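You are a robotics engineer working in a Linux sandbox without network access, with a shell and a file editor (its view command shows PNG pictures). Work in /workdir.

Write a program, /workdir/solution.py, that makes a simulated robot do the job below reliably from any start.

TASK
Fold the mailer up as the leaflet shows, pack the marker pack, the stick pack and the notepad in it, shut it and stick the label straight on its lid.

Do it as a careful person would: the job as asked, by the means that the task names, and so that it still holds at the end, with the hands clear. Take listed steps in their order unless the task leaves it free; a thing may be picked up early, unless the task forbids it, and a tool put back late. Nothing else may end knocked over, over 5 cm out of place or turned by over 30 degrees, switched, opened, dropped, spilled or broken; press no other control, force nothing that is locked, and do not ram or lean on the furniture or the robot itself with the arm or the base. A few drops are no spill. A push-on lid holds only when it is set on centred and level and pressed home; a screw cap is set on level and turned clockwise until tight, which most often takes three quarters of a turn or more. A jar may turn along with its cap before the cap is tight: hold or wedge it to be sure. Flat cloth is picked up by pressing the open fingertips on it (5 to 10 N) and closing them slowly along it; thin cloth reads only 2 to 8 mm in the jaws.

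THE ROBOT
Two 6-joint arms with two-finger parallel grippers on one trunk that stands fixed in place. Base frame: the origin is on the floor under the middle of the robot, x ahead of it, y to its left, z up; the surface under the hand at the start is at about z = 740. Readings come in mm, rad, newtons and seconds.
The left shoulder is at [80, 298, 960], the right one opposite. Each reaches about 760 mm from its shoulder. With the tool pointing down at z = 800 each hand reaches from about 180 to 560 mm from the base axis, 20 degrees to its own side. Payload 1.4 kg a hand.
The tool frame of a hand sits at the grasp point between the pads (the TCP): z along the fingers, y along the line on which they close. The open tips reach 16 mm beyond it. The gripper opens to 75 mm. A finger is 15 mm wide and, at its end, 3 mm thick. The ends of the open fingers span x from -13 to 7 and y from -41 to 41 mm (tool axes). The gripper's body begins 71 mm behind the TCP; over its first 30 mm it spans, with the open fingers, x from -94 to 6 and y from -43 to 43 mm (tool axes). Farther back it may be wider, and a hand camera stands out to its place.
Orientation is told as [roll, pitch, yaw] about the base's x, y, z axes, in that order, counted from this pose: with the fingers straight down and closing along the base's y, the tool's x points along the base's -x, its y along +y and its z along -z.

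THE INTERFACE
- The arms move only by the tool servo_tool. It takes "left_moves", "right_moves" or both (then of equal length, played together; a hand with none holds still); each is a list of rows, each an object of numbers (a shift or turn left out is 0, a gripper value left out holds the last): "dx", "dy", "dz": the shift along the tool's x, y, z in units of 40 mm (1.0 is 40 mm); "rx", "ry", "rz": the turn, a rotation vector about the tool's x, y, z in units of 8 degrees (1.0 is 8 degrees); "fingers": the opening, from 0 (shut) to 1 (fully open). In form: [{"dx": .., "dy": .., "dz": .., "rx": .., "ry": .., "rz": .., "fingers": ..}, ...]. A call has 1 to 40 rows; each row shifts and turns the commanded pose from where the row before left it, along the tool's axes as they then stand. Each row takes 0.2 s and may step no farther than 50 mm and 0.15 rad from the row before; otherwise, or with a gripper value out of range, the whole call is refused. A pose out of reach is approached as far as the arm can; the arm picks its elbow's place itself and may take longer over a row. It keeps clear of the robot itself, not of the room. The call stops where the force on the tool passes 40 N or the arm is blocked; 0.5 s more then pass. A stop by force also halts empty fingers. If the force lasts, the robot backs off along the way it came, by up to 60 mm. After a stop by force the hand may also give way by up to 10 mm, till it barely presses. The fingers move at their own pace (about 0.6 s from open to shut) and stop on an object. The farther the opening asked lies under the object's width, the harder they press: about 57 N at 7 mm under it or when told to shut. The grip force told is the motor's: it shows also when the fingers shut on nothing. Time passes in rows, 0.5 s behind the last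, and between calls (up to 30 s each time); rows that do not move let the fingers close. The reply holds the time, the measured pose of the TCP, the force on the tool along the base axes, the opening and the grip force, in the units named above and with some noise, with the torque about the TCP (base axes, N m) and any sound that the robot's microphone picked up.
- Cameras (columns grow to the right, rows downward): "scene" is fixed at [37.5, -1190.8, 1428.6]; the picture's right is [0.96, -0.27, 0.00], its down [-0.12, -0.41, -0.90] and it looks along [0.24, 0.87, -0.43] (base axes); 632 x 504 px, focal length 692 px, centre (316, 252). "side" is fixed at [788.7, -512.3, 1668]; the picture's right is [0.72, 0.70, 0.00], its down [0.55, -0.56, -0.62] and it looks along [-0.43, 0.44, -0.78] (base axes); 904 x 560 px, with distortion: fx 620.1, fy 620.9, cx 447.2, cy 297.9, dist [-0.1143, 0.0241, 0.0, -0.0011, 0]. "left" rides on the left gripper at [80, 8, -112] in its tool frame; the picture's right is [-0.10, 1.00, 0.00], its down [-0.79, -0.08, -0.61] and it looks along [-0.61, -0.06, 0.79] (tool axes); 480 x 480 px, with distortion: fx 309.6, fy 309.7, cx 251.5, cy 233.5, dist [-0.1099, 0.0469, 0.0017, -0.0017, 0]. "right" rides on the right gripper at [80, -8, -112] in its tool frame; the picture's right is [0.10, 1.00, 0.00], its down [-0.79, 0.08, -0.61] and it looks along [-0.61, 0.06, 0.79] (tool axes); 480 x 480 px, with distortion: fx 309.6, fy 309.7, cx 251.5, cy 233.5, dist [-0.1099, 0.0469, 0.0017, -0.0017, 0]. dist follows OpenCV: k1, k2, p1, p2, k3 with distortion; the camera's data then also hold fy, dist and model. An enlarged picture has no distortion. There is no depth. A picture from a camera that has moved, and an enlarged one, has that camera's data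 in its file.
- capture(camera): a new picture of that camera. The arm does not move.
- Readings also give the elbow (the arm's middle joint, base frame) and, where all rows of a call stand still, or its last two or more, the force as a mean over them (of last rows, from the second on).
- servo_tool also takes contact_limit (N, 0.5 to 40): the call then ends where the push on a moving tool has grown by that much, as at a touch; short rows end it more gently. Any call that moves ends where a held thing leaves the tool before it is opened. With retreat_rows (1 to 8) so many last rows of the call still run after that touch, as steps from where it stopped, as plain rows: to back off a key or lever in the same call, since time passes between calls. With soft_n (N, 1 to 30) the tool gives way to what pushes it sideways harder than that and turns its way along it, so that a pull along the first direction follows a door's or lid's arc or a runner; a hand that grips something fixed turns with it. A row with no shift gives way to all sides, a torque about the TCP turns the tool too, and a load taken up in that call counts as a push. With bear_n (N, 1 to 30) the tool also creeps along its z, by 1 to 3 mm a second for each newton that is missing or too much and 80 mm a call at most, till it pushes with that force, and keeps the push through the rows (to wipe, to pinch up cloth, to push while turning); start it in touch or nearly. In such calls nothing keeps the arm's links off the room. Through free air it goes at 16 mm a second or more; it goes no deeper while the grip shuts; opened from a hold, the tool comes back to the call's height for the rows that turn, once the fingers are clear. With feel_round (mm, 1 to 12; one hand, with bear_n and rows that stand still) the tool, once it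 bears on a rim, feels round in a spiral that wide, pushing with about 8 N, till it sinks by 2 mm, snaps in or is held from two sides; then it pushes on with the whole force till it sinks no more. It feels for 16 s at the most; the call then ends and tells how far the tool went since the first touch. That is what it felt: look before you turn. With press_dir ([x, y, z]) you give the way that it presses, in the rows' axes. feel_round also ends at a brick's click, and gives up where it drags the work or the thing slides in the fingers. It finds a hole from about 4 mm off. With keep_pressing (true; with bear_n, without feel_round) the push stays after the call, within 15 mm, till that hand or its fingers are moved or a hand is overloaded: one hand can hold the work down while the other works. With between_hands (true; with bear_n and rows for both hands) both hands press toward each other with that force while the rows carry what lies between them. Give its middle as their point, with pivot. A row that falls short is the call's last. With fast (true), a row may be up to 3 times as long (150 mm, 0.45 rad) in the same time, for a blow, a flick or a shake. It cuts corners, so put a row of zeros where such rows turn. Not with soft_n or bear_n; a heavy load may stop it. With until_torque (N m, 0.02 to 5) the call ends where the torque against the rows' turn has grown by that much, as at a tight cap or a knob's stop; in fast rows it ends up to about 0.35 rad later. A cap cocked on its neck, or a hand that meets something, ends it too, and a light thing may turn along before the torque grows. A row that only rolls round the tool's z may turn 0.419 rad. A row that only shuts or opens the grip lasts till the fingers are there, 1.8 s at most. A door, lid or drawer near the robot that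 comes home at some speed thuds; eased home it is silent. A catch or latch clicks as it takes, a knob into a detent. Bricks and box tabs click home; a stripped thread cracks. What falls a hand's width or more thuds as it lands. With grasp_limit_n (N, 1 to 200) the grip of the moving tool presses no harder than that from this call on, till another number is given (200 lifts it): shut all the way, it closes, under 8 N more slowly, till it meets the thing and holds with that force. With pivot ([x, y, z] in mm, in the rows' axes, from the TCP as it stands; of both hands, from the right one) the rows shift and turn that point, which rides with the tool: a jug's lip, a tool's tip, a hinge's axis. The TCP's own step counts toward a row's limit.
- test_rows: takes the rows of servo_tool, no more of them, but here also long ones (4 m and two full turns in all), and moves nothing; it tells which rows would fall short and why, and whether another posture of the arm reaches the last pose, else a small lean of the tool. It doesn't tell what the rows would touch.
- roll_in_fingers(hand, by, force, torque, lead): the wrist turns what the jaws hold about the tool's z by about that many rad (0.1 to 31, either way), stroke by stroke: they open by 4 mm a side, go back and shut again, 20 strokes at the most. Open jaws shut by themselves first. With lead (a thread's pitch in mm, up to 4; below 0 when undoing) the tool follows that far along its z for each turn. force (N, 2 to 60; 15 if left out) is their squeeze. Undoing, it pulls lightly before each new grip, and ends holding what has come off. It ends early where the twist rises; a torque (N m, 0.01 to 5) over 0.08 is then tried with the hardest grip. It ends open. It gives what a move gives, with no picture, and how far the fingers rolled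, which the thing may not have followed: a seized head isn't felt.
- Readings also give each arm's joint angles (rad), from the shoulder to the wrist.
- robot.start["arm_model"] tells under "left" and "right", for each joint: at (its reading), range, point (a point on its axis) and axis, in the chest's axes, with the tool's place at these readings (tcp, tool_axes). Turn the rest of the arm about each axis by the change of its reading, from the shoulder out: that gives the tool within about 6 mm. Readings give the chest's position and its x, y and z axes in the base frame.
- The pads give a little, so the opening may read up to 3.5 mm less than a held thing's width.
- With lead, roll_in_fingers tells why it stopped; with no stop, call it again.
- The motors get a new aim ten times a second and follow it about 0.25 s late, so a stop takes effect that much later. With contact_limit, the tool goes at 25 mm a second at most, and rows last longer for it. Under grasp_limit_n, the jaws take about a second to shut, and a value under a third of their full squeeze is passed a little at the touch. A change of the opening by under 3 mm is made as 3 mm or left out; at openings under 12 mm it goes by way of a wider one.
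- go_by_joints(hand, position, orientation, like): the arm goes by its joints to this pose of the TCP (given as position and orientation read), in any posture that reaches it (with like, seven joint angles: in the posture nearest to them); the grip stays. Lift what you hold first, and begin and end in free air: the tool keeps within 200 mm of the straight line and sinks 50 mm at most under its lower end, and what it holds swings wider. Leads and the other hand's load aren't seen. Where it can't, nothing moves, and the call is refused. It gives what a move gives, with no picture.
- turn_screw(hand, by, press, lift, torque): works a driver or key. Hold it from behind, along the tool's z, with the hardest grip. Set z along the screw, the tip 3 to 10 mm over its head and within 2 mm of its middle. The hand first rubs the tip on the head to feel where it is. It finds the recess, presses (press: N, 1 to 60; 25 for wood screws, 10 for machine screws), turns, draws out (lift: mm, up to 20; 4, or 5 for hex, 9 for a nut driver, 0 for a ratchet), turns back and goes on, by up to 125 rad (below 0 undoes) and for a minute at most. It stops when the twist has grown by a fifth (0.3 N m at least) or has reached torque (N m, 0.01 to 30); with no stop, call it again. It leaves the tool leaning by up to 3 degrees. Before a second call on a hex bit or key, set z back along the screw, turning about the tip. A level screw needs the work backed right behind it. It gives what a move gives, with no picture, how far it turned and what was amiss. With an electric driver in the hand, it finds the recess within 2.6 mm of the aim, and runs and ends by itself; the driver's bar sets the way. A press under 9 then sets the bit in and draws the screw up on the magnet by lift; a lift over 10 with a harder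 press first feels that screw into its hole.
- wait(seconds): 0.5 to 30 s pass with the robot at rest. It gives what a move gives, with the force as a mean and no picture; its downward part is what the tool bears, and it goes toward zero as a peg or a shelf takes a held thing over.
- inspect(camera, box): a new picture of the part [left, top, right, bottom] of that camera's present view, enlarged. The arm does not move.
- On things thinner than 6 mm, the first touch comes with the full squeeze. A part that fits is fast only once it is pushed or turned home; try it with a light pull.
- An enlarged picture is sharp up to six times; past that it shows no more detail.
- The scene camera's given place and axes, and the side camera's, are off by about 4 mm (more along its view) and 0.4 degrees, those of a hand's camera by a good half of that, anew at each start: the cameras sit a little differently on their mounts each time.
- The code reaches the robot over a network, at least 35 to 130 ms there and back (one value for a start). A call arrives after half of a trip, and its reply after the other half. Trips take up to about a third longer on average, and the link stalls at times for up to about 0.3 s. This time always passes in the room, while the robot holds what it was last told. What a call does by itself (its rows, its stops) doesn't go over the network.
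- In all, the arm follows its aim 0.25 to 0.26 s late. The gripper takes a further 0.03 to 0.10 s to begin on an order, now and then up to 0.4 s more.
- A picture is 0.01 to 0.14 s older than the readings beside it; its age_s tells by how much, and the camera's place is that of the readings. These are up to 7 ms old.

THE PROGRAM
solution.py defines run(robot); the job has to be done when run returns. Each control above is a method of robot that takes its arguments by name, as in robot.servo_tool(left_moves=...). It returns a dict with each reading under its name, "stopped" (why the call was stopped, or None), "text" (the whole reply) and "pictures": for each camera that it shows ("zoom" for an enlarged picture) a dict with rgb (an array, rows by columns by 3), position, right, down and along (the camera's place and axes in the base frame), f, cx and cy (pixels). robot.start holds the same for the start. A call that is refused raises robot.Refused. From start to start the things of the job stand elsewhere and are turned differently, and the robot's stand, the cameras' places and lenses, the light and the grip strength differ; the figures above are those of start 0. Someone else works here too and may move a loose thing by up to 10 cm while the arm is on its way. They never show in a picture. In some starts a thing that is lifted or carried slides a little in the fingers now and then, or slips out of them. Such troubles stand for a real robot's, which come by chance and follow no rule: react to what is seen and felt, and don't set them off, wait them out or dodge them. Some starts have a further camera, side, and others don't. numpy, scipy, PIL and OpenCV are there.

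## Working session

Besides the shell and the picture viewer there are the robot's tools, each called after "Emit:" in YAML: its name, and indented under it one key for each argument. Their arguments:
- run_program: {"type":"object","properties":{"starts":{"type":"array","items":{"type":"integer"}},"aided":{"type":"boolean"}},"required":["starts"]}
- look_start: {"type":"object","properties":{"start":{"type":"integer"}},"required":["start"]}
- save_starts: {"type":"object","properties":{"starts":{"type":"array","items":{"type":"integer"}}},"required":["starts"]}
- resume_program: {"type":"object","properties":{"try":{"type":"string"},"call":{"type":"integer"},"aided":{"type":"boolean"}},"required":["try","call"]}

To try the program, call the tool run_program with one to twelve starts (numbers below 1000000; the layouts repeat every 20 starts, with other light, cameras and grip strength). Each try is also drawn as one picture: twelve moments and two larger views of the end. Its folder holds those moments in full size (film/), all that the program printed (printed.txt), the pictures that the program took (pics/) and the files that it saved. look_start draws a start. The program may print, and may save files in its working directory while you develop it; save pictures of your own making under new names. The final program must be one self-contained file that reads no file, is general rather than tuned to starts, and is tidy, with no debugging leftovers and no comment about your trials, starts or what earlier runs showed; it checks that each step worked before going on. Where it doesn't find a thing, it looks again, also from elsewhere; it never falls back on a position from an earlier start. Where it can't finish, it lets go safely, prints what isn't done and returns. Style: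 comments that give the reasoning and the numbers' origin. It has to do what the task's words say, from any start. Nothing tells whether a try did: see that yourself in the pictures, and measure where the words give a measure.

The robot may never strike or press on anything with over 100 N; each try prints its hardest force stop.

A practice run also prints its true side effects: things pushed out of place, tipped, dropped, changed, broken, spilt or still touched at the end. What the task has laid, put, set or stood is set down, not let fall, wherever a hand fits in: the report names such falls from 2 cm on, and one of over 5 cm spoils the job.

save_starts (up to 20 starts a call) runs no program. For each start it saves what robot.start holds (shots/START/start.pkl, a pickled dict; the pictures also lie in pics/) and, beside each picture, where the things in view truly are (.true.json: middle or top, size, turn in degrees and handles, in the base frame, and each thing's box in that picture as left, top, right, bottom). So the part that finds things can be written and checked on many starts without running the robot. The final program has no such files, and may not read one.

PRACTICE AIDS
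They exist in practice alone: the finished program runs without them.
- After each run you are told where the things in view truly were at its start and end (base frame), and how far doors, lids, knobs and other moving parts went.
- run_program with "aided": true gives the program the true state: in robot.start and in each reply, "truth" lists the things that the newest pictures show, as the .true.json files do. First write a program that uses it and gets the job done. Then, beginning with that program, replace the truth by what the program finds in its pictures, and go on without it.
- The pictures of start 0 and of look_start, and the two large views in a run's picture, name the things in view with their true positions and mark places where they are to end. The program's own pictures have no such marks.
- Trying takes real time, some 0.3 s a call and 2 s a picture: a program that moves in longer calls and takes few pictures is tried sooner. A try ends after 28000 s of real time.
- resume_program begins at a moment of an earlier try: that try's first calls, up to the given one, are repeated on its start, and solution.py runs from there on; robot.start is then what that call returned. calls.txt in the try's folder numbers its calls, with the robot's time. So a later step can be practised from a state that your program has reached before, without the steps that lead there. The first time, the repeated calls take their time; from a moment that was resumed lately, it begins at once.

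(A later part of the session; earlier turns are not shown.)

Emit:
run_program:
  starts: [203,163,183,194,192,196,198,177]
  aided: true

```text
start 203: the program ran to its end; ended at 1317 s after 744 calls; force stops 1, the hardest at 40 N; side effects: none; picture: runs/127_start203/film.png
truly, at the start (base frame, mm): mailer middle [466.0, -85.0, 741.0], turned -114.0 degrees; marker pack middle [701.0, 332.0, 750.0], turned 63.0 degrees; mailer inside top [469.0, -87.0, 743.0], turned -114.0 degrees; stick pack middle [558.0, 290.0, 750.0], turned 19.0 degrees; notepad middle [425.0, 200.0, 749.0], turned 117.0 degrees; label middle [405.0, -472.0, 815.0], turned -52.0 degrees; mailer right front ear middle [327.0, -165.0, 741.0], turned to -0.0 degrees (shut 90.0, open 0.0); mailer front wall middle [378.0, -46.0, 741.0], turned to 0.0 degrees (shut 90.0, open 0.0); mailer right outer wall middle [411.0, -210.0, 741.0], turned to 0.0 degrees (shut 90.0, open 0.0); mailer right wall top middle [396.0, -243.0, 741.0], turned to 0.0 degrees (shut 90.0, open 0.0); mailer right inner wall middle [382.0, -275.0, 741.0], turned to 0.0 degrees (shut 90.0, open 0.0); mailer right back ear middle [501.0, -241.0, 741.0], turned to 0.0 degrees (shut 90.0, open 0.0); mailer left front ear middle [430.0, 71.0, 741.0], turned to -0.0 degrees (shut 90.0, open 0.0); mailer back wall middle [554.0, -124.0, 741.0], turned to -0.0 degrees (shut 90.0, open 0.0); mailer left outer wall middle [520.0, 39.0, 741.0], turned to 0.0 degrees (shut 90.0, open 0.0); mailer left wall top middle [535.0, 72.0, 741.0], turned to 0.0 degrees (shut 90.0, open 0.0)
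truly, at the end (base frame, mm): mailer middle [432.0, 14.0, 741.0], turned -89.0 degrees; marker pack middle [470.0, 15.0, 753.0], turned -88.0 degrees; mailer inside top [436.0, 14.0, 743.0], turned -89.0 degrees; stick pack middle [415.0, 10.0, 753.0], turned -88.0 degrees; notepad middle [435.0, 12.0, 773.0], turned -89.0 degrees; label middle [405.0, -472.0, 815.0], turned -52.0 degrees; mailer tuck flap middle [500.0, 15.0, 960.0], turned to -0.0 degrees (shut 90.0, open 0.0); mailer lid middle [498.0, 15.0, 869.0], turned to -0.5 degrees (shut 90.0, open 0.0); mailer right lid wing middle [500.0, -101.0, 870.0], turned to 0.1 degrees (shut 90.0, open 0.0); mailer left lid wing middle [495.0, 131.0, 870.0], turned to 0.9 degrees (shut 90.0, open 0.0); mailer right wall top middle [434.0, -86.0, 806.0], turned to 93.6 degrees (shut 90.0, open 0.0); mailer front wall middle [367.0, 13.0, 774.0], turned to 89.2 degrees (shut 90.0, open 0.0); mailer left wall top middle [430.0, 114.0, 807.0], turned to 87.8 degrees (shut 90.0, open 0.0); mailer right front ear middle [398.0, -87.0, 773.0], turned to 89.6 degrees (shut 90.0, open 0.0); mailer back wall middle [496.0, 15.0, 774.0], turned to 89.3 degrees (shut 90.0, open 0.0); mailer right inner wall middle [434.0, -83.0, 774.0], turned to 85.7 degrees (shut 90.0, open 0.0)
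truly, parts that move: mailer right front ear turns from 90 (shut) to 0 (open) degrees: -0 at the start, -38.8 to 157.5 on the way, 89.6 at the end; mailer front wall turns from 90 (shut) to 0 (open) degrees: 0 at the start, 0 to 149.6 on the way, 89.2 at the end; mailer right outer wall turns from 90 (shut) to 0 (open) degrees: 0 at the start, 0 to 90.6 on the way, 89.6 at the end; mailer right wall top turns from 90 (shut) to 0 (open) degrees: 0 at the start, -0.3 to 94 on the way, 93.6 at the end; mailer right inner wall turns from 90 (shut) to 0 (open) degrees: 0 at the start, 0 to 128.4 on the way, 85.7 at the end; mailer right back ear turns from 90 (shut) to 0 (open) degrees: 0 at the start, 0 to 157.5 on the way, 89.6 at the end; mailer left front ear turns from 90 (shut) to 0 (open) degrees: -0 at the start, -38.8 to 157.5 on the way, 89.6 at the end; mailer back wall turns from 90 (shut) to 0 (open) degrees: -0 at the start, -0 to 89.3 on the way, 89.3 at the end

start 163: the program ran to its end; ended at 1379 s after 736 calls; force stops 0; side effects: none; picture: runs/127_start163/film.png
truly, at the start (base frame, mm): mailer middle [466.0, -85.0, 741.0], turned -114.0 degrees; marker pack middle [701.0, 332.0, 750.0], turned 63.0 degrees; mailer inside top [469.0, -87.0, 743.0], turned -114.0 degrees; stick pack middle [558.0, 290.0, 750.0], turned 19.0 degrees; notepad middle [425.0, 200.0, 749.0], turned 117.0 degrees; label middle [405.0, -471.0, 815.0], turned -52.0 degrees; mailer right front ear middle [327.0, -165.0, 741.0], turned to -0.0 degrees (shut 90.0, open 0.0); mailer front wall middle [378.0, -46.0, 741.0], turned to 0.0 degrees (shut 90.0, open 0.0); mailer right outer wall middle [411.0, -210.0, 741.0], turned to 0.0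 degrees (shut 90.0, open 0.0); mailer right wall top middle [396.0, -242.0, 741.0], turned to 0.0 degrees (shut 90.0, open 0.0); mailer right inner wall middle [382.0, -275.0, 741.0], turned to 0.0 degrees (shut 90.0, open 0.0); mailer left front ear middle [430.0, 71.0, 741.0], turned to -0.0 degrees (shut 90.0, open 0.0); mailer right back ear middle [501.0, -241.0, 741.0], turned to 0.0 degrees (shut 90.0, open 0.0); mailer back wall middle [554.0, -124.0, 741.0], turned to -0.0 degrees (shut 90.0, open 0.0); mailer left outer wall middle [520.0, 39.0, 741.0], turned to 0.0 degrees (shut 90.0, open 0.0); mailer left wall top middle [535.0, 72.0, 741.0], turned to 0.0 degrees (shut 90.0, open 0.0)
truly, at the end (base frame, mm): mailer middle [433.0, 14.0, 741.0], turned -90.0 degrees; marker pack middle [468.0, 5.0, 753.0], turned -90.0 degrees; mailer inside top [437.0, 14.0, 743.0], turned -90.0 degrees; stick pack middle [418.0, 11.0, 753.0], turned -93.0 degrees; notepad middle [436.0, 12.0, 773.0], turned -91.0 degrees; label middle [405.0, -471.0, 815.0], turned -52.0 degrees; mailer tuck flap middle [500.0, 14.0, 960.0], turned to -0.0 degrees (shut 90.0, open 0.0); mailer lid middle [499.0, 14.0, 869.0], turned to -0.3 degrees (shut 90.0, open 0.0); mailer right lid wing middle [498.0, -102.0, 870.0], turned to 0.1 degrees (shut 90.0, open 0.0); mailer left lid wing middle [499.0, 130.0, 870.0], turned to 1.1 degrees (shut 90.0, open 0.0); mailer right wall top middle [433.0, -86.0, 807.0], turned to 88.3 degrees (shut 90.0, open 0.0); mailer front wall middle [369.0, 15.0, 774.0], turned to 89.6 degrees (shut 90.0, open 0.0); mailer left wall top middle [434.0, 115.0, 807.0], turned to 88.1 degrees (shut 90.0, open 0.0); mailer right front ear middle [397.0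, -85.0, 773.0], turned to 89.6 degrees (shut 90.0, open 0.0); mailer right inner wall middle [433.0, -82.0, 775.0], turned to 91.0 degrees (shut 90.0, open 0.0); mailer back wall middle [498.0, 14.0, 774.0], turned to 89.4 degrees (shut 90.0, open 0.0)
truly, parts that move: mailer right front ear turns from 90 (shut) to 0 (open) degrees: -0 at the start, -47.9 to 157.2 on the way, 89.6 at the end; mailer front wall turns from 90 (shut) to 0 (open) degrees: 0 at the start, 0 to 151.9 on the way, 89.6 at the end; mailer right outer wall turns from 90 (shut) to 0 (open) degrees: 0 at the start, 0 to 90.5 on the way, 89.6 at the end; mailer right wall top turns from 90 (shut) to 0 (open) degrees: 0 at the start, 0 to 89.4 on the way, 88.3 at the end; mailer right inner wall turns from 90 (shut) to 0 (open) degrees: 0 at the start, 0 to 130.3 on the way, 91 at the end; mailer left front ear turns from 90 (shut) to 0 (open) degrees: -0 at the start, -47.9 to 156.3 on the way, 89.6 at the end; mailer right back ear turns from 90 (shut) to 0 (open) degrees: 0 at the start, 0 to 157.1 on the way, 89.6 at the end; mailer back wall turns from 90 (shut) to 0 (open) degrees: -0 at the start, -0 to 89.4 on the way, 89.4 at the end

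start 183: the program ran to its end; ended at 1479 s after 841 calls; force stops 0; side effects: none; picture: runs/127_start183/film.png
truly, at the start (base frame, mm): mailer middle [466.0, -85.0, 741.0], turned -114.0 degrees; marker pack middle [701.0, 332.0, 750.0], turned 63.0 degrees; mailer inside top [469.0, -87.0, 743.0], turned -114.0 degrees; stick pack middle [558.0, 290.0, 750.0], turned 19.0 degrees; notepad middle [425.0, 200.0, 749.0], turned 117.0 degrees; label middle [405.0, -472.0, 815.0], turned -52.0 degrees; mailer right front ear middle [327.0, -165.0, 741.0], turned to -0.0 degrees (shut 90.0, open 0.0); mailer front wall middle [378.0, -46.0, 741.0], turned to 0.0 degrees (shut 90.0, open 0.0); mailer right outer wall middle [411.0, -210.0, 741.0], turned to 0.0 degrees (shut 90.0, open 0.0); mailer right wall top middle [396.0, -243.0, 741.0], turned to 0.0 degrees (shut 90.0, open 0.0); mailer right inner wall middle [382.0, -275.0, 741.0], turned to 0.0 degrees (shut 90.0, open 0.0); mailer left front ear middle [430.0, 71.0, 741.0], turned to -0.0 degrees (shut 90.0, open 0.0); mailer right back ear middle [501.0, -241.0, 741.0], turned to 0.0 degrees (shut 90.0, open 0.0); mailer left outer wall middle [520.0, 39.0, 741.0], turned to 0.0 degrees (shut 90.0, open 0.0); mailer back wall middle [554.0, -124.0, 741.0], turned to -0.0 degrees (shut 90.0, open 0.0); mailer left wall top middle [535.0, 72.0, 741.0], turned to 0.0 degrees (shut 90.0, open 0.0)
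truly, at the end (base frame, mm): mailer middle [433.0, 17.0, 741.0], turned -90.0 degrees; marker pack middle [469.0, 12.0, 753.0], turned -91.0 degrees; mailer inside top [437.0, 17.0, 743.0], turned -90.0 degrees; stick pack middle [419.0, 16.0, 753.0], turned -89.0 degrees; notepad middle [437.0, 16.0, 773.0], turned -90.0 degrees; label middle [405.0, -472.0, 815.0], turned -52.0 degrees; mailer tuck flap middle [501.0, 17.0, 960.0], turned to -0.0 degrees (shut 90.0, open 0.0); mailer lid middle [499.0, 17.0, 869.0], turned to -0.7 degrees (shut 90.0, open 0.0); mailer right lid wing middle [499.0, -99.0, 870.0], turned to -0.3 degrees (shut 90.0, open 0.0); mailer left lid wing middle [499.0, 134.0, 870.0], turned to 0.8 degrees (shut 90.0, open 0.0); mailer right wall top middle [433.0, -83.0, 806.0], turned to 93.6 degrees (shut 90.0, open 0.0); mailer front wall middle [369.0, 17.0, 774.0], turned to 89.9 degrees (shut 90.0, open 0.0); mailer left wall top middle [433.0, 118.0, 807.0], turned to 88.0 degrees (shut 90.0, open 0.0); mailer right front ear middle [398.0, -83.0, 773.0], turned to 89.6 degrees (shut 90.0, open 0.0); mailer back wall middle [497.0, 17.0, 774.0], turned to 89.4 degrees (shut 90.0, open 0.0); mailer right inner wall middle [433.0, -79.0, 774.0], turned to 85.7 degrees (shut 90.0, open 0.0)
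truly, parts that move: mailer right front ear turns from 90 (shut) to 0 (open) degrees: -0 at the start, -45.4 to 157.9 on the way, 89.6 at the end; mailer front wall turns from 90 (shut) to 0 (open) degrees: 0 at the start, 0 to 151.2 on the way, 89.9 at the end; mailer right outer wall turns from 90 (shut) to 0 (open) degrees: 0 at the start, 0 to 90.6 on the way, 89.6 at the end; mailer right wall top turns from 90 (shut) to 0 (open) degrees: 0 at the start, -0.3 to 94 on the way, 93.6 at the end; mailer right inner wall turns from 90 (shut) to 0 (open) degrees: 0 at the start, 0 to 129.1 on the way, 85.7 at the end; mailer left front ear turns from 90 (shut) to 0 (open) degrees: -0 at the start, -45.4 to 156 on the way, 89.6 at the end; mailer right back ear turns from 90 (shut) to 0 (open) degrees: 0 at the start, 0 to 159.4 on the way, 89.6 at the end; mailer left outer wall turns from 90 (shut) to 0 (open) degrees: 0 at the start, 0 to 90.5 on the way, 89.6 at the end

start 194: the program ran to its end; ended at 1246 s after 660 calls; force stops 0; side effects: none; picture: runs/127_start194/film.png
truly, at the start (base frame, mm): mailer middle [448.0, 75.0, 741.0], turned -79.0 degrees; marker pack middle [699.0, 331.0, 750.0], turned -55.0 degrees; mailer inside top [451.0, 76.0, 743.0], turned -79.0 degrees; stick pack middle [575.0, 340.0, 750.0], turned -163.0 degrees; notepad middle [391.0, 382.0, 749.0], turned -98.0 degrees; label middle [639.0, -242.0, 815.0], turned -122.0 degrees; mailer front wall middle [353.0, 57.0, 741.0], turned to 0.0 degrees (shut 90.0, open 0.0); mailer right front ear middle [379.0, -69.0, 741.0], turned to -0.0 degrees (shut 90.0, open 0.0); mailer left front ear middle [329.0, 183.0, 741.0], turned to -0.0 degrees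 (shut 90.0, open 0.0); mailer right outer wall middle [474.0, -58.0, 741.0], turned to 0.0 degrees (shut 90.0, open 0.0); mailer right wall top middle [481.0, -93.0, 741.0], turned to 0.0 degrees (shut 90.0, open 0.0); mailer right inner wall middle [488.0, -128.0, 741.0], turned to 0.0 degrees (shut 90.0, open 0.0); mailer left outer wall middle [421.0, 209.0, 741.0], turned to 0.0 degrees (shut 90.0, open 0.0); mailer back wall middle [542.0, 94.0, 741.0], turned to -0.0 degrees (shut 90.0, open 0.0); mailer left wall top middle [414.0, 244.0, 741.0], turned to 0.0 degrees (shut 90.0, open 0.0); mailer right back ear middle [566.0, -33.0, 741.0], turned to 0.0 degrees (shut 90.0, open 0.0)
truly, at the end (base frame, mm): mailer middle [429.0, 32.0, 741.0], turned -90.0 degrees; marker pack middle [468.0, 28.0, 753.0], turned -90.0 degrees; mailer inside top [433.0, 32.0, 743.0], turned -90.0 degrees; stick pack middle [413.0, 32.0, 753.0], turned 88.0 degrees; notepad middle [435.0, 34.0, 773.0], turned 90.0 degrees; label middle [639.0, -242.0, 815.0], turned -122.0 degrees; mailer tuck flap middle [496.0, 33.0, 960.0], turned to -0.0 degrees (shut 90.0, open 0.0); mailer lid middle [494.0, 33.0, 869.0], turned to -0.5 degrees (shut 90.0, open 0.0); mailer left lid wing middle [494.0, 149.0, 870.0], turned to 1.0 degrees (shut 90.0, open 0.0); mailer right lid wing middle [495.0, -84.0, 870.0], turned to 0.1 degrees (shut 90.0, open 0.0); mailer left wall top middle [428.0, 133.0, 806.0], turned to 93.4 degrees (shut 90.0, open 0.0); mailer front wall middle [364.0, 32.0, 774.0], turned to 89.9 degrees (shut 90.0, open 0.0); mailer right wall top middle [429.0, -68.0, 806.0], turned to 93.5 degrees (shut 90.0, open 0.0); mailer left front ear middle [393.0, 132.0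, 773.0], turned to 89.6 degrees (shut 90.0, open 0.0); mailer left inner wall middle [428.0, 129.0, 774.0], turned to 85.9 degrees (shut 90.0, open 0.0); mailer back wall middle [493.0, 33.0, 774.0], turned to 89.4 degrees (shut 90.0, open 0.0)
truly, parts that move: mailer front wall turns from 90 (shut) to 0 (open) degrees: 0 at the start, -0.1 to 151.5 on the way, 89.9 at the end; mailer right front ear turns from 90 (shut) to 0 (open) degrees: -0 at the start, -46.2 to 156.3 on the way, 89.6 at the end; mailer left front ear turns from 90 (shut) to 0 (open) degrees: -0 at the start, -46.2 to 157.6 on the way, 89.6 at the end; mailer right outer wall turns from 90 (shut) to 0 (open) degrees: 0 at the start, 0 to 90.5 on the way, 89.6 at the end; mailer right wall top turns from 90 (shut) to 0 (open) degrees: 0 at the start, -0.5 to 93.8 on the way, 93.5 at the end; mailer right inner wall turns from 90 (shut) to 0 (open) degrees: 0 at the start, 0 to 129.6 on the way, 85.8 at the end; mailer left outer wall turns from 90 (shut) to 0 (open) degrees: 0 at the start, 0 to 90.5 on the way, 89.6 at the end; mailer back wall turns from 90 (shut) to 0 (open) degrees: -0 at the start, -0 to 89.4 on the way, 89.4 at the end

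start 192: the program ran to its end; ended at 1502 s after 771 calls; force stops 1, the hardest at 40 N; side effects: none; picture: runs/127_start192/film.png
truly, at the start (base frame, mm): mailer middle [433.0, 134.0, 741.0], turned 136.0 degrees; marker pack middle [467.0, 450.0, 750.0], turned -79.0 degrees; mailer inside top [430.0, 131.0, 743.0], turned 136.0 degrees; stick pack middle [200.0, 309.0, 750.0], turned -99.0 degrees; notepad middle [276.0, 427.0, 749.0], turned -102.0 degrees; label middle [352.0, -286.0, 815.0], turned -63.0 degrees; mailer lid middle [300.0, -3.0, 741.0], turned to 0.0 degrees (shut 90.0, open 0.0); mailer right lid wing middle [215.0, 77.0, 741.0], turned to 0.0 degrees (shut 90.0, open 0.0); mailer tuck flap middle [236.0, -69.0, 741.0], turned to -0.0 degrees (shut 90.0, open 0.0); mailer back wall middle [366.0, 65.0, 741.0], turned to -0.0 degrees (shut 90.0, open 0.0); mailer right back ear middle [274.0, 155.0, 741.0], turned to 0.0 degrees (shut 90.0, open 0.0); mailer left lid wing middle [382.0, -85.0, 741.0], turned to 0.0 degrees (shut 90.0, open 0.0); mailer right inner wall middle [284.0, 278.0, 741.0], turned to 0.0 degrees (shut 90.0, open 0.0); mailer right wall top middle [310.0, 254.0, 741.0], turned to 0.0 degrees (shut 90.0, open 0.0); mailer left back ear middle [459.0, -24.0, 741.0], turned to 0.0 degrees (shut 90.0, open 0.0); mailer right outer wall middle [335.0, 229.0, 741.0], turned to 0.0 degrees (shut 90.0, open 0.0)
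truly, at the end (base frame, mm): mailer middle [388.0, 128.0, 741.0], turned -77.0 degrees; marker pack middle [422.0, 132.0, 753.0], turned -79.0 degrees; mailer inside top [392.0, 129.0, 743.0], turned -77.0 degrees; stick pack middle [369.0, 129.0, 753.0], turned 104.0 degrees; notepad middle [393.0, 132.0, 773.0], turned 102.0 degrees; label middle [352.0, -286.0, 815.0], turned -63.0 degrees; mailer tuck flap middle [454.0, 144.0, 960.0], turned to 0.0 degrees (shut 90.0, open 0.0); mailer lid middle [452.0, 143.0, 869.0], turned to -0.5 degrees (shut 90.0, open 0.0); mailer right lid wing middle [479.0, 30.0, 870.0], turned to 0.2 degrees (shut 90.0, open 0.0); mailer left lid wing middle [426.0, 257.0, 870.0], turned to 0.7 degrees (shut 90.0, open 0.0); mailer right wall top middle [411.0, 31.0, 806.0], turned to 92.8 degrees (shut 90.0, open 0.0); mailer front wall middle [326.0, 114.0, 774.0], turned to 89.5 degrees (shut 90.0, open 0.0); mailer left wall top middle [366.0, 226.0, 806.0], turned to 93.6 degrees (shut 90.0, open 0.0); mailer right front ear middle [376.0, 23.0, 773.0], turned to 89.6 degrees (shut 90.0, open 0.0); mailer right inner wall middle [410.0, 35.0, 774.0], turned to 86.6 degrees (shut 90.0, open 0.0); mailer back wall middle [451.0, 143.0, 774.0], turned to 89.4 degrees (shut 90.0, open 0.0)
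truly, parts that move: mailer lid turns from 90 (shut) to 0 (open) degrees: 0 at the start, -1.6 to 0.1 on the way, -0.5 at the end; mailer right lid wing turns from 90 (shut) to 0 (open) degrees: 0 at the start, 0 to 0.4 on the way, 0.2 at the end; mailer tuck flap turns from 90 (shut) to 0 (open) degrees: -0 at the start, -0 to -0 on the way, 0 at the end; mailer back wall turns from 90 (shut) to 0 (open) degrees: -0 at the start, -0.1 to 89.4 on the way, 89.4 at the end; mailer right back ear turns from 90 (shut) to 0 (open) degrees: 0 at the start, 0 to 158.1 on the way, 89.6 at the end; mailer left lid wing turns from 90 (shut) to 0 (open) degrees: 0 at the start, 0 to 0.8 on the way, 0.7 at the end; mailer right inner wall turns from 90 (shut) to 0 (open) degrees: 0 at the start, 0 to 130.3 on the way, 86.6 at the end; mailer right wall top turns from 90 (shut) to 0 (open) degrees: 0 at the start, -0.1 to 93.9 on the way, 92.8 at the end

start 196: the program ran to its end; ended at 1269 s after 690 calls; force stops 0; side effects: none; picture: runs/127_start196/film.png
truly, at the start (base frame, mm): mailer middle [456.0, 111.0, 741.0], turned -111.0 degrees; marker pack middle [626.0, 427.0, 750.0], turned 85.0 degrees; mailer inside top [460.0, 109.0, 743.0], turned -111.0 degrees; stick pack middle [388.0, 360.0, 750.0], turned 128.0 degrees; notepad middle [677.0, 264.0, 749.0], turned 146.0 degrees; label middle [419.0, -369.0, 815.0], turned -82.0 degrees; mailer right front ear middle [322.0, 24.0, 741.0], turned to -0.0 degrees (shut 90.0, open 0.0); mailer right inner wall middle [383.0, -83.0, 741.0], turned to 0.0 degrees (shut 90.0, open 0.0); mailer right wall top middle [395.0, -50.0, 741.0], turned to 0.0 degrees (shut 90.0, open 0.0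); mailer right outer wall middle [408.0, -16.0, 741.0], turned to 0.0 degrees (shut 90.0, open 0.0); mailer left front ear middle [413.0, 265.0, 741.0], turned to -0.0 degrees (shut 90.0, open 0.0); mailer front wall middle [366.0, 145.0, 741.0], turned to 0.0 degrees (shut 90.0, open 0.0); mailer right back ear middle [500.0, -43.0, 741.0], turned to 0.0 degrees (shut 90.0, open 0.0); mailer left outer wall middle [505.0, 238.0, 741.0], turned to 0.0 degrees (shut 90.0, open 0.0); mailer left wall top middle [518.0, 271.0, 741.0], turned to 0.0 degrees (shut 90.0, open 0.0); mailer left inner wall middle [530.0, 304.0, 741.0], turned to 0.0 degrees (shut 90.0, open 0.0)
truly, at the end (base frame, mm): mailer middle [414.0, 52.0, 741.0], turned -91.0 degrees; marker pack middle [452.0, 53.0, 753.0], turned -91.0 degrees; mailer inside top [418.0, 52.0, 743.0], turned -91.0 degrees; stick pack middle [398.0, 53.0, 753.0], turned 89.0 degrees; notepad middle [418.0, 46.0, 773.0], turned 89.0 degrees; label middle [419.0, -369.0, 815.0], turned -82.0 degrees; mailer tuck flap middle [481.0, 51.0, 960.0], turned to -0.0 degrees (shut 90.0, open 0.0); mailer lid middle [480.0, 51.0, 869.0], turned to -0.1 degrees (shut 90.0, open 0.0); mailer front wall middle [350.0, 54.0, 774.0], turned to 89.2 degrees (shut 90.0, open 0.0); mailer left lid wing middle [482.0, 167.0, 870.0], turned to 1.1 degrees (shut 90.0, open 0.0); mailer right lid wing middle [477.0, -66.0, 870.0], turned to 0.1 degrees (shut 90.0, open 0.0); mailer left wall top middle [417.0, 152.0, 806.0], turned to 93.2 degrees (shut 90.0, open 0.0); mailer right wall top middle [412.0, -48.0, 806.0], turned to 93.0 degrees (shut 90.0, open 0.0); mailer left front ear middle [381.0, 153.0, 773.0], turned to 89.6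 degrees (shut 90.0, open 0.0); mailer right front ear middle [376.0, -47.0, 773.0], turned to 89.6 degrees (shut 90.0, open 0.0); mailer left inner wall middle [416.0, 149.0, 774.0], turned to 86.1 degrees (shut 90.0, open 0.0)
truly, parts that move: mailer right front ear turns from 90 (shut) to 0 (open) degrees: -0 at the start, -36.4 to 158.9 on the way, 89.6 at the end; mailer right inner wall turns from 90 (shut) to 0 (open) degrees: 0 at the start, 0 to 131.5 on the way, 86.3 at the end; mailer right wall top turns from 90 (shut) to 0 (open) degrees: 0 at the start, 0 to 94 on the way, 93 at the end; mailer right outer wall turns from 90 (shut) to 0 (open) degrees: 0 at the start, 0 to 90.5 on the way, 89.6 at the end; mailer left front ear turns from 90 (shut) to 0 (open) degrees: -0 at the start, -36.4 to 157.2 on the way, 89.6 at the end; mailer front wall turns from 90 (shut) to 0 (open) degrees: 0 at the start, -0.2 to 149 on the way, 89.2 at the end; mailer right back ear turns from 90 (shut) to 0 (open) degrees: 0 at the start, 0 to 156.9 on the way, 89.6 at the end; mailer left outer wall turns from 90 (shut) to 0 (open) degrees: 0 at the start, 0 to 90.5 on the way, 89.6 at the end

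start 198: the program ran to its end; ended at 1330 s after 720 calls; force stops 0; side effects: none; picture: runs/127_start198/film.png
truly, at the start (base frame, mm): mailer middle [407.0, -6.0, 741.0], turned -97.0 degrees; marker pack middle [486.0, 372.0, 750.0], turned 124.0 degrees; mailer inside top [411.0, -7.0, 743.0], turned -97.0 degrees; stick pack middle [638.0, 287.0, 750.0], turned -115.0 degrees; notepad middle [339.0, 298.0, 749.0], turned -50.0 degrees; label middle [462.0, -426.0, 815.0], turned -115.0 degrees; mailer right front ear middle [298.0, -123.0, 741.0], turned to -0.0 degrees (shut 90.0, open 0.0); mailer right outer wall middle [392.0, -141.0, 741.0], turned to 0.0 degrees (shut 90.0, open 0.0); mailer right wall top middle [388.0, -177.0, 741.0], turned to 0.0 degrees (shut 90.0, open 0.0); mailer front wall middle [312.0, 5.0, 741.0], turned to 0.0 degrees (shut 90.0, open 0.0); mailer right inner wall middle [384.0, -212.0, 741.0], turned to 0.0 degrees (shut 90.0, open 0.0); mailer left front ear middle [327.0, 132.0, 741.0], turned to -0.0 degrees (shut 90.0, open 0.0); mailer right back ear middle [488.0, -145.0, 741.0], turned to 0.0 degrees (shut 90.0, open 0.0); mailer left wall top middle [427.0, 165.0, 741.0], turned to 0.0 degrees (shut 90.0, open 0.0); mailer left outer wall middle [423.0, 129.0, 741.0], turned to 0.0 degrees (shut 90.0, open 0.0); mailer left inner wall middle [431.0, 200.0, 741.0], turned to 0.0 degrees (shut 90.0, open 0.0)
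truly, at the end (base frame, mm): mailer middle [392.0, 10.0, 741.0], turned -87.0 degrees; marker pack middle [426.0, 7.0, 753.0], turned 92.0 degrees; mailer inside top [396.0, 10.0, 743.0], turned -87.0 degrees; stick pack middle [373.0, 12.0, 753.0], turned 93.0 degrees; notepad middle [394.0, 2.0, 773.0], turned 92.0 degrees; label middle [462.0, -426.0, 815.0], turned -115.0 degrees; mailer tuck flap middle [460.0, 13.0, 960.0], turned to -0.0 degrees (shut 90.0, open 0.0); mailer lid middle [458.0, 13.0, 869.0], turned to -0.8 degrees (shut 90.0, open 0.0); mailer front wall middle [327.0, 7.0, 774.0], turned to 89.5 degrees (shut 90.0, open 0.0); mailer left wall top middle [387.0, 110.0, 806.0], turned to 92.2 degrees (shut 90.0, open 0.0); mailer left lid wing middle [452.0, 129.0, 870.0], turned to 0.7 degrees (shut 90.0, open 0.0); mailer right wall top middle [396.0, -90.0, 807.0], turned to 88.0 degrees (shut 90.0, open 0.0); mailer right lid wing middle [463.0, -104.0, 870.0], turned to -0.0 degrees (shut 90.0, open 0.0); mailer left front ear middle [352.0, 108.0, 773.0], turned to 89.6 degrees (shut 90.0, open 0.0); mailer left inner wall middle [387.0, 106.0, 774.0], turned to 87.1 degrees (shut 90.0, open 0.0); mailer right inner wall middle [396.0, -87.0, 775.0], turned to 91.3 degrees (shut 90.0, open 0.0)
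truly, parts that move: mailer right front ear turns from 90 (shut) to 0 (open) degrees: -0 at the start, -49.9 to 157.2 on the way, 89.6 at the end; mailer right outer wall turns from 90 (shut) to 0 (open) degrees: 0 at the start, 0 to 90.5 on the way, 89.6 at the end; mailer right wall top turns from 90 (shut) to 0 (open) degrees: 0 at the start, -0.1 to 89 on the way, 88 at the end; mailer front wall turns from 90 (shut) to 0 (open) degrees: 0 at the start, 0 to 152.5 on the way, 89.5 at the end; mailer right inner wall turns from 90 (shut) to 0 (open) degrees: 0 at the start, 0 to 125 on the way, 91.3 at the end; mailer left front ear turns from 90 (shut) to 0 (open) degrees: -0 at the start, -49.9 to 157 on the way, 89.6 at the end; mailer right back ear turns from 90 (shut) to 0 (open) degrees: 0 at the start, 0 to 157.8 on the way, 89.6 at the end; mailer left wall top turns from 90 (shut) to 0 (open) degrees: 0 at the start, 0 to 93 on the way, 92.2 at the end

start 177: the program ran to its end; ended at 1421 s after 720 calls; force stops 0; side effects: none; picture: runs/127_start177/film.png
truly, at the start (base frame, mm): mailer middle [371.0, 85.0, 741.0], turned -163.0 degrees; marker pack middle [402.0, 383.0, 750.0], turned 83.0 degrees; mailer inside top [372.0, 81.0, 743.0], turned -163.0 degrees; stick pack middle [519.0, 501.0, 750.0], turned -72.0 degrees; notepad middle [234.0, 285.0, 749.0], turned 57.0 degrees; label middle [289.0, -285.0, 815.0], turned -99.0 degrees; label feeder middle [329.0, -292.0, 777.0], turned -99.0 degrees; mailer front wall middle [343.0, 177.0, 741.0], turned to 0.0 degrees (shut 90.0, open 0.0); mailer right front ear middle [220.0, 139.0, 741.0], turned to -0.0 degrees (shut 90.0, open 0.0); mailer tuck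 flap middle [454.0, -185.0, 741.0], turned to -0.0 degrees (shut 90.0, open 0.0); mailer right lid wing middle [316.0, -133.0, 741.0], turned to 0.0 degrees (shut 90.0, open 0.0); mailer left front ear middle [466.0, 214.0, 741.0], turned to -0.0 degrees (shut 90.0, open 0.0); mailer right outer wall middle [241.0, 45.0, 741.0], turned to -0.0 degrees (shut 90.0, open 0.0); mailer right wall top middle [207.0, 35.0, 741.0], turned to -0.0 degrees (shut 90.0, open 0.0); mailer lid middle [427.0, -98.0, 741.0], turned to 0.0 degrees (shut 90.0, open 0.0); mailer left outer wall middle [501.0, 125.0, 741.0], turned to 0.0 degrees (shut 90.0, open 0.0)
truly, at the end (base frame, mm): mailer middle [389.0, 98.0, 741.0], turned -84.0 degrees; marker pack middle [422.0, 103.0, 753.0], turned -84.0 degrees; mailer inside top [393.0, 99.0, 743.0], turned -84.0 degrees; stick pack middle [371.0, 96.0, 753.0], turned 94.0 degrees; notepad middle [393.0, 103.0, 773.0], turned -85.0 degrees; label middle [289.0, -285.0, 815.0], turned -99.0 degrees; mailer tuck flap middle [457.0, 105.0, 960.0], turned to -0.0 degrees (shut 90.0, open 0.0); mailer lid middle [455.0, 105.0, 869.0], turned to -0.8 degrees (shut 90.0, open 0.0); label feeder middle [329.0, -292.0, 777.0], turned -99.0 degrees; mailer left lid wing middle [443.0, 221.0, 870.0], turned to 0.9 degrees (shut 90.0, open 0.0); mailer right lid wing middle [467.0, -11.0, 870.0], turned to 0.2 degrees (shut 90.0, open 0.0); mailer left wall top middle [379.0, 198.0, 806.0], turned to 91.5 degrees (shut 90.0, open 0.0); mailer front wall middle [325.0, 92.0, 774.0], turned to 89.9 degrees (shut 90.0, open 0.0); mailer right wall top middle [399.0, -1.0, 806.0], turned to 93.7 degrees (shut 90.0, open 0.0); mailer left front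 ear middle [344.0, 195.0, 773.0], turned to 89.6 degrees (shut 90.0, open 0.0); mailer left inner wall middle [379.0, 194.0, 774.0], turned to 87.9 degrees (shut 90.0, open 0.0)
truly, parts that move: mailer front wall turns from 90 (shut) to 0 (open) degrees: 0 at the start, 0 to 147.2 on the way, 89.9 at the end; mailer right front ear turns from 90 (shut) to 0 (open) degrees: -0 at the start, -28.4 to 156.5 on the way, 89.6 at the end; mailer tuck flap turns from 90 (shut) to 0 (open) degrees: -0 at the start, -0 to -0 on the way, -0 at the end; mailer right lid wing turns from 90 (shut) to 0 (open) degrees: 0 at the start, 0 to 0.4 on the way, 0.2 at the end; mailer left front ear turns from 90 (shut) to 0 (open) degrees: -0 at the start, -28.4 to 157.1 on the way, 89.6 at the end; mailer right outer wall turns from 90 (shut) to 0 (open) degrees: -0 at the start, -0 to 90.5 on the way, 89.6 at the end; mailer right wall top turns from 90 (shut) to 0 (open) degrees: -0 at the start, -0.6 to 94 on the way, 93.7 at the end; mailer lid turns from 90 (shut) to 0 (open) degrees: 0 at the start, -1.4 to 0 on the way, -0.8 at the end
```

```bash
cd /workdir; for f in runs/127_*/log.txt; do echo "-- $f"; grep -E "nudge|pack seen|notepad seen|touch" $f | grep -B1 -A2 "nudge l\|nudge r" | grep -vE "^--" | cut -c1-110 | sed 's/ *> *$//' | awk '{printf "%s |", $0} /seen/{print ""}' | cut -c1-230 | head -12; done 2>&1; grep -E "STOP|!!|NOT FOUND|UNFIN|CRASH" runs/127_*/log.txt | cut -c10-170; grep -h HELD runs/127_*/log.txt | awk '{print $(NF-4)-$NF}' | sort -n | tr '\n' ' '
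```

```text
-- runs/127_start163/log.txt
  .#602 touch left 20.8 |  .#603 nudge l(-321,219,20) e(-1,-3,-1) F(0,4,5) o0 |  .#604 nudge l(-320,215,58) e(0,-3,-2) F(1,0,-2) o0 | #607 marker pack seen (634,341,64) err (-11,7,-1) z10 t0 |
 #611 marker pack seen (653,344,62) err (8,10,-4) z10 t0 |
-- runs/127_start177/log.txt
  .#674 touch left 23.1 |  .#675 nudge l(-209,-96,22) e(-2,2,-1) F(1,-3,5) o0 |  .#676 nudge l(-211,-98,62) e(-2,-2,0) F(1,1,-3) o0 | #679 notepad seen (283,298,56) err (-3,2,-2) z9 t0 |
 #682 notepad seen (288,303,58) err (2,7,0) z9 t0 |
-- runs/127_start183/log.txt
  .#606 touch left 22.1 |  .#607 nudge l(-313,220,16) e(0,-2,-6) F(0,5,4) o0 |  .#608 nudge l(-312,226,57) e(1,6,1) F(0,1,-2) o0 | #611 marker pack seen (639,335,62) err (-11,2,-1) z10 t0 |
 #615 marker pack seen (658,340,61) err (8,7,-2) z10 t0 |
-- runs/127_start192/log.txt
  .#692 touch left 27.0 |  .#693 nudge l(-211,-58,26) e(-4,1,-1) F(-2,-4,5) o0 |  .#694 nudge l(-215,-59,66) e(-4,0,0) F(0,0,-2) o0 | #697 stick pack seen (285,319,84) err (4,0,5) z10 t0 |
 #700 stick pack seen (285,325,78) err (4,6,-1) z10 t0 |
-- runs/127_start194/log.txt
  .#536 touch left 22.0 |  .#537 nudge l(-298,202,22) e(-3,-2,0) F(1,5,4) o0 |  .#538 nudge l(-302,200,63) e(-4,-2,1) F(0,0,-3) o0 | #541 marker pack seen (615,340,130) err (3,8,4) z10 t0 |
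 #544 marker pack seen (621,339,125) err (9,7,-1) z10 t0 |
-- runs/127_start196/log.txt
  .#552 touch left 23.6 |  .#553 nudge l(-367,157,23) e(-4,-2,-1) F(-1,-4,2) o0 |  .#554 nudge l(-371,155,61) e(-4,-1,-2) F(0,1,-2) o0 | #557 marker pack seen (570,414,85) err (-3,7,0) z10 t0 |
 #560 marker pack seen (573,419,86) err (0,12,1) z10 t0 |
  .#646 touch left 22.1 |  .#647 nudge l(-233,216,21) e(-5,0,-1) F(0,3,3) o0 |  .#648 nudge l(-236,215,61) e(-2,0,0) F(2,0,-2) o0 | #651 notepad seen (619,279,147) err (-3,3,1) z9 t0 |
 #654 notepad seen (624,279,146) err (2,3,0) z9 t0 |
-- runs/127_start198/log.txt
  .#601 touch left 23.1 |  .#602 nudge l(-280,210,22) e(-5,0,-1) F(2,5,5) o0 |  .#603 nudge l(-284,207,60) e(-3,-3,-2) F(0,1,-2) o0 | #606 stick pack seen (588,298,61) err (2,2,-3) z10 t0 |
 #609 stick pack seen (589,290,60) err (3,-6,-4) z10 t0 |
-- runs/127_start203/log.txt
  .#610 touch left 20.9 |  .#611 nudge l(-318,224,20) e(-6,-6,-1) F(0,4,4) o0 |  .#612 nudge l(-326,218,61) e(-7,-6,1) F(1,0,-3) o0 | #615 marker pack seen (634,342,65) err (-10,8,0) z10 t0 |
 #618 marker pack seen (654,348,62) err (10,15,-2) z10 t0 |
start183/log.txt:  #738 STOP: stopped in row 9 (left hand): the held thing left the tool; the commanded pose is now the measured o
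start192/log.txt:  #630 STOP: stopped in row 1 (left hand): the force on the tool passed its limit at 40 N (the readings are from 
start198/log.txt:  #522 STOP: stopped in row 3 (right hand): the held thing left the tool; the commanded pose is now the measured 
start198/log.txt:  #661 STOP: stopped in row 1 (left hand): the held thing left the tool; the commanded pose is now the measured o
start203/log.txt:  #128 STOP: stopped in row 1 (left hand): the held thing left the tool; the commanded pose is now the measured o
start203/log.txt:  #255 STOP: stopped in row 1 (right hand): the force on the tool passed its limit at 40 N (the readings are from
-34 -15 -11 -11 -10 -10 -9 -9 -8 -8 -8 -8 -7 -7 -7 -6 -6 -5 -5 -5 -5 -4 -4 -4 -4 -4 -3 -3 -3 -3 -3 -3 -3 -3 -2 -2 -2 -2 -2 -1 -1 -1 -1 -1 -1 -1 -1 0 0 0 0 1 1 1 3 3 3 4 7 
```

```bash
cd /workdir && s() { echo "--- $1"; grep -n -B$3 -A$4 "#$2 STOP" runs/127_start$1/log.txt | cut -d- -f2- | cut -c1-150; }; s 183 738 14 22; s 198 661 4 6; s 192 630 5 7; s 203 128 3 4; s 203 255 3 4; grep -H HELD runs/127_*/log.txt | awk '{d=$(NF-4)-$NF; if (d<-14||d>14) print}'
```

```text
--- 183
  .#711 travel r(139,-86,126) e(1,-5,-2) F(1,1,2) o36    > 
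 #715 look4 [434,18,-90] e(1,2)+0.5 sh0.85 inner+=86+4
  .#716 travel r(346,-150,190) e(0,-1,0) F(-1,-3,0) o36    > 
  .#718 travel l(1,-40,198) e(1,1,-2) F(4,5,1) o47    > 
 #720 marker pack in tray true (6,33,13) turn 0 tilt 0 seen (8,28) 0
== marker done, call 720, 1420s real, cpu 168, clock 1298
  .#721 travel l(-329,45,79) e(3,-1,0) F(0,-5,1) o75    > 
 #723 stick pack seen (484,348,0) err (1,4,0) z10 t0
  .#724 travel l(-327,53,40) e(4,2,-4) F(1,-4,1) o75    > 
  .#732 touch left 0.8
  .#733 carry l(-328,48,7) e(2,-3,-1) F(1,3,-2) o75    > 
  .#734 carry l(-327,48,10) e(3,-2,2) F(0,5,2) o41    > 
 #736 HELD stick pack down true 1 tilt 0 est 5
  .#737 carry l(-328,48,41) e(2,-2,-2) F(1,1,-2) o41    > 
430:  #738 STOP: stopped in row 9 (left hand): the held thing left the tool; the commanded pose is now the measured o
  #738 travel l(-255,-23,86) e(-255,-2,-17) F(0,1,0) o21    > 
  .#739 travel l(-3,-20,104) e(-3,1,1) F(-4,-3,-1) o0    > 
  .#740 carry l(-5,-20,104) e(-5,1,1) F(-4,-4,0) o49    > 
  .#741 carry l(-1,-22,183) e(-1,3,0) F(-4,-4,-1) o49    > 
  .#742 travel l(-19,1,197) e(16,21,-4) F(-5,-5,-4) o49    > 
  .#745 travel r(139,-84,125) e(1,-3,-3) F(1,-1,2) o36    > 
 #749 look4 [434,18,-90] e(1,2)+0.5 sh0.86 inner+=86+4
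  .#750 travel r(345,-151,190) e(-1,-2,0) F(0,-3,0) o36    > 
  .#752 travel l(2,-36,198) e(2,5,-2) F(5,5,2) o49    > 
 #754 stick pack in tray true (-290,-13,10) turn 81 tilt 0 seen None
  .#755 travel l(-331,-36,279) e(0,3,0) F(0,-4,-3) o49    > 
 #757 stick pack seen (420,315,174) err (-1,7,3) z10 t0
  .#758 travel l(-298,-14,79) e(1,0,0) F(-1,0,2) o70    > 
 #760 stick pack seen (422,312,-11) err (1,4,-2) z10 t0
  .#761 travel l(-293,-10,44) e(2,2,0) F(0,-1,2) o75    > 
  .#769 touch left 0.1
  .#770 carry l(-294,-13,7) e(1,-1,0) F(1,0,-2) o75    > 
  .#771 carry l(-294,-14,8) e(1,-2,1) F(1,1,-1) o41    > 
 #773 HELD stick pack down true 1 tilt 0 est 5
  .#774 carry l(-294,-13,42) e(1,-1,0) F(0,0,-3) o41    > 
  .#775 travel l(-3,-19,103) e(-3,2,0) F(-4,-4,0) o41    > 
 #776 HELD stick pack up true 1 tilt 4 est 5
--- 198
  .#656 carry l(-381,-7,9) e(-1,0,3) F(-1,0,-3) o74    > 
  .#657 carry l(-379,-9,10) e(1,-2,4) F(0,0,0) o50    > 
 #659 HELD notepad down true -3 tilt 0 est 0
  .#660 carry l(-380,-7,43) e(0,0,3) F(-1,0,-2) o50    > 
398:  #661 STOP: stopped in row 1 (left hand): the held thing left the tool; the commanded pose is now the measured o
  #661 travel l(-380,-13,47) e(-380,-15,-79) F(0,1,0) o17    > 
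  .#663 travel l(1,0,125) e(1,-2,-1) F(1,0,1) o0    > 
  .#664 carry l(2,1,123) e(2,-1,-2) F(2,1,0) o57    > 
  .#665 carry l(2,-18,202) e(2,-2,-2) F(0,0,-1) o57    > 
  .#666 travel l(-101,-55,170) e(-1,-2,-1) F(2,1,0) o57    > 
  .#669 travel r(93,-62,171) e(-2,0,0) F(2,-3,-1) o36    > 
--- 192
  .#625 bear r(102,36,18) e(1,2,-11) F(-1,3,15) o9    > top+=61 inner+=119
  .#626 bear r(102,35,18) e(1,1,-10) F(-1,4,21) o9    > 
  .#627 bear r(102,35,17) e(1,1,-9) F(-1,3,24) o9    > inner+=118
  .#628 bear r(102,34,15) e(2,0,-9) F(-2,3,24) o9    > top+=62
  .#629 seat r(102,34,15) e(1,0,-9) F(-8,13,17) o9   heard: click, click > back=89 top+=94 inner+=86
394:  #630 STOP: stopped in row 1 (left hand): the force on the tool passed its limit at 40 N (the readings are from 
  .#631 after_stop l(-25,-5,1) e(-5,-5,-4) F(-3,-3,26) o0    > at=(391,131,-76,0) top+=93
  #631 seat r(98,40,21) e(-3,6,-3) F(-1,1,5) o17    > 
  .#632 bear r(100,30,13) e(0,-4,-8) F(-4,10,21) o17    > 
  .#633 bear r(102,29,8) e(1,-5,-12) F(-3,5,24) o17    > 
  .#634 roll r(103,32,94) e(2,-2,-5) F(0,0,-2) o36    > 
  .#635 let_go l(-21,-3,32) e(-1,-3,-3) F(1,-1,-2) o0    > 
  .#636 travel l(-108,1,233) e(1,0,-2) F(-1,-3,-2) o0    > 
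--- 203
  .#124 carry l(-244,-153,1) e(2,1,-1) F(1,-2,0) o50    > 
 #126 HELD notepad down true 1 tilt 0 est 0
  .#127 carry l(-244,-154,36) e(1,-1,-1) F(1,0,-2) o50    > 
50:  #128 STOP: stopped in row 1 (left hand): the held thing left the tool; the commanded pose is now the measured o
  #128 travel l(-251,-160,36) e(153,102,-5) F(1,0,-3) o30    > 
  .#129 travel l(-405,-263,41) e(-2,-1,0) F(0,0,2) o1    > 
  .#130 carry l(-407,-261,40) e(-3,2,-1) F(1,-3,1) o57    > 
  .#131 carry l(-407,-263,122) e(-3,-1,1) F(-1,2,-2) o57    > 
--- 203
  .#252 touch left -6.8
  .#253 peel l(-34,-125,-6) e(-2,3,1) F(-2,-12,6) o38    > 
  .#254 peel l(-36,-122,-5) e(-4,6,2) F(-4,-17,4) o37 r(26,12,-7) e(1,-13,-8) F(0,10,31) o0    > at=(412,20,-91,0)
123:  #255 STOP: stopped in row 1 (right hand): the force on the tool passed its limit at 40 N (the readings are from
  #255 peel l(-36,-122,-3) e(-4,7,0) F(-1,0,1) o35 r(20,20,4) e(-5,-5,3) F(5,2,10) o0    > at=(416,19,-93,0) front=2
  .#256 peel l(-39,-117,2) e(-7,11,3) F(-1,-12,-4) o36 r(26,11,-8) e(1,-14,-8) F(-1,13,33) o0    > front=5
  .#257 peel l(-38,-117,5) e(-6,11,2) F(-1,-12,-4) o36 r(26,12,-8) e(1,-13,-9) F(0,9,35) o0    > front=8
  .#258 peel l(-38,-116,9) e(-6,11,3) F(-2,-12,-4) o36 r(26,12,-8) e(1,-13,-9) F(1,9,35) o0    > front=11
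runs/127_start183/log.txt: #628 HELD marker pack down true 5 tilt 1 est 20
runs/127_start183/log.txt: #661 HELD marker pack down true 1 tilt 0 est 35
```

```bash
cd /workdir && for r in 1{17..27}; do n=$(ls -d runs/${r}_* 2>/dev/null | wc -l); echo "run $r: $n starts; $(for f in runs/${r}_*/log.txt; do [ -f $f ] && grep -A1 'left the tool' $f | grep -E '^ +#[0-9]+ (travel|carry|bring) l' | sed "s|^|$(echo $f | sed 's/.*start//;s/.log.txt//')|" | cut -c1-40; done | tr '\n' ';')"; done; grep -n -A14 "#661 STOP" runs/127_start198/log.txt | tail -7 | cut -c1-120;  grep -n -A10 "#128 STOP" runs/127_start203/log.txt | tail -6 | cut -c1-120; grep -n "def travel" -A45 src/c_room.py
```

```text
run 117: 1 starts; 
run 118: 1 starts; 
run 119: 12 starts; 142  #540 travel l(-323,53,93) e(-323,21;
run 120: 1 starts; 
run 121: 1 starts; 
run 122: 12 starts; 
run 123: 12 starts; 142  #577 travel l(-142,-44,119) e(-142,;171  #708 travel l(-277,-72,164) e(-277,;
run 124: 12 starts; 183  #695 travel l(-261,-18,86) e(-261,3;186  #560 carry l(-325,-35,43) e(-2,-3,1;188  #692 travel l(-309,-91,111) e(-309,;
run 125: 12 starts; 196  #129 bring l(-257,-165,29) e(-1,3,4;198  #718 travel l(-332,0,45) e(-332,-2,;
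run 126: 12 starts; 
run 127: 8 starts; 183  #738 travel l(-255,-23,86) e(-255,-;198  #661 travel l(-380,-13,47) e(-380,-;203  #128 travel l(-251,-160,36) e(153,1;
406-  .#674 travel r(336,-120,191) e(1,-1,1) F(-1,-2,-1) o36    > 
407-  .#675 travel l(0,-50,197) e(0,0,0) F(-3,-3,-2) o57    > 
408- #677 notepad in tray true (-378,-1,9) turn 28 tilt 0 seen None
409-  .#678 travel l(-379,-53,230) e(3,-2,0) F(0,-4,-2) o57    > 
410- #680 notepad seen (370,388,120) err (-1,1,-1) z9 t0
411-  .#681 travel l(-375,-8,76) e(2,-1,0) F(0,-1,1) o74    > 
412- #683 notepad seen (372,387,120) err (0,0,-1) z9 t0
55-  .#132 travel l(-221,-212,266) e(-2,0,0) F(-1,-4,-3) o57    > 
56- #134 notepad seen (417,201,116) err (-5,2,0) z9 t0
57-  .#135 travel l(-242,-162,75) e(-1,-1,-1) F(-1,1,2) o75    > 
58- #137 notepad seen (422,202,116) err (0,2,0) z9 t0
59-  .#138 travel l(-246,-157,41) e(-2,0,0) F(1,0,1) o75    > 
60-  .#145 touch left -1.2
138:    def travel(self, side, goal, margin=14, apart=20, **options):
139-        """Takes a hand to a goal; if it is held up, once more with a wider margin. The other hand
140-        makes way if it is not this far apart. Short of a goal far out of reach, the hand could end anywhere."""
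141-        arm = self.rig.arms[side]
142-        arm.correct()
143-        if arm.joints_for(goal, arm.wanted)[1] > 20:
144-            return False
145-        for more in (0, 20):
146-            if apart:
147-                self.make_way(side, arm.between(arm.aim, goal), apart + 2 * more)
148-            if arm.unsure or np.linalg.norm(arm.here(arm.aim.finger).at - arm.aim.at) > 13:
149-                self.rig.pin(side)
150-            if self.rig.move({side: self.way(side, goal, margin + more)}, **options):
151-                return True
152-        return False
```

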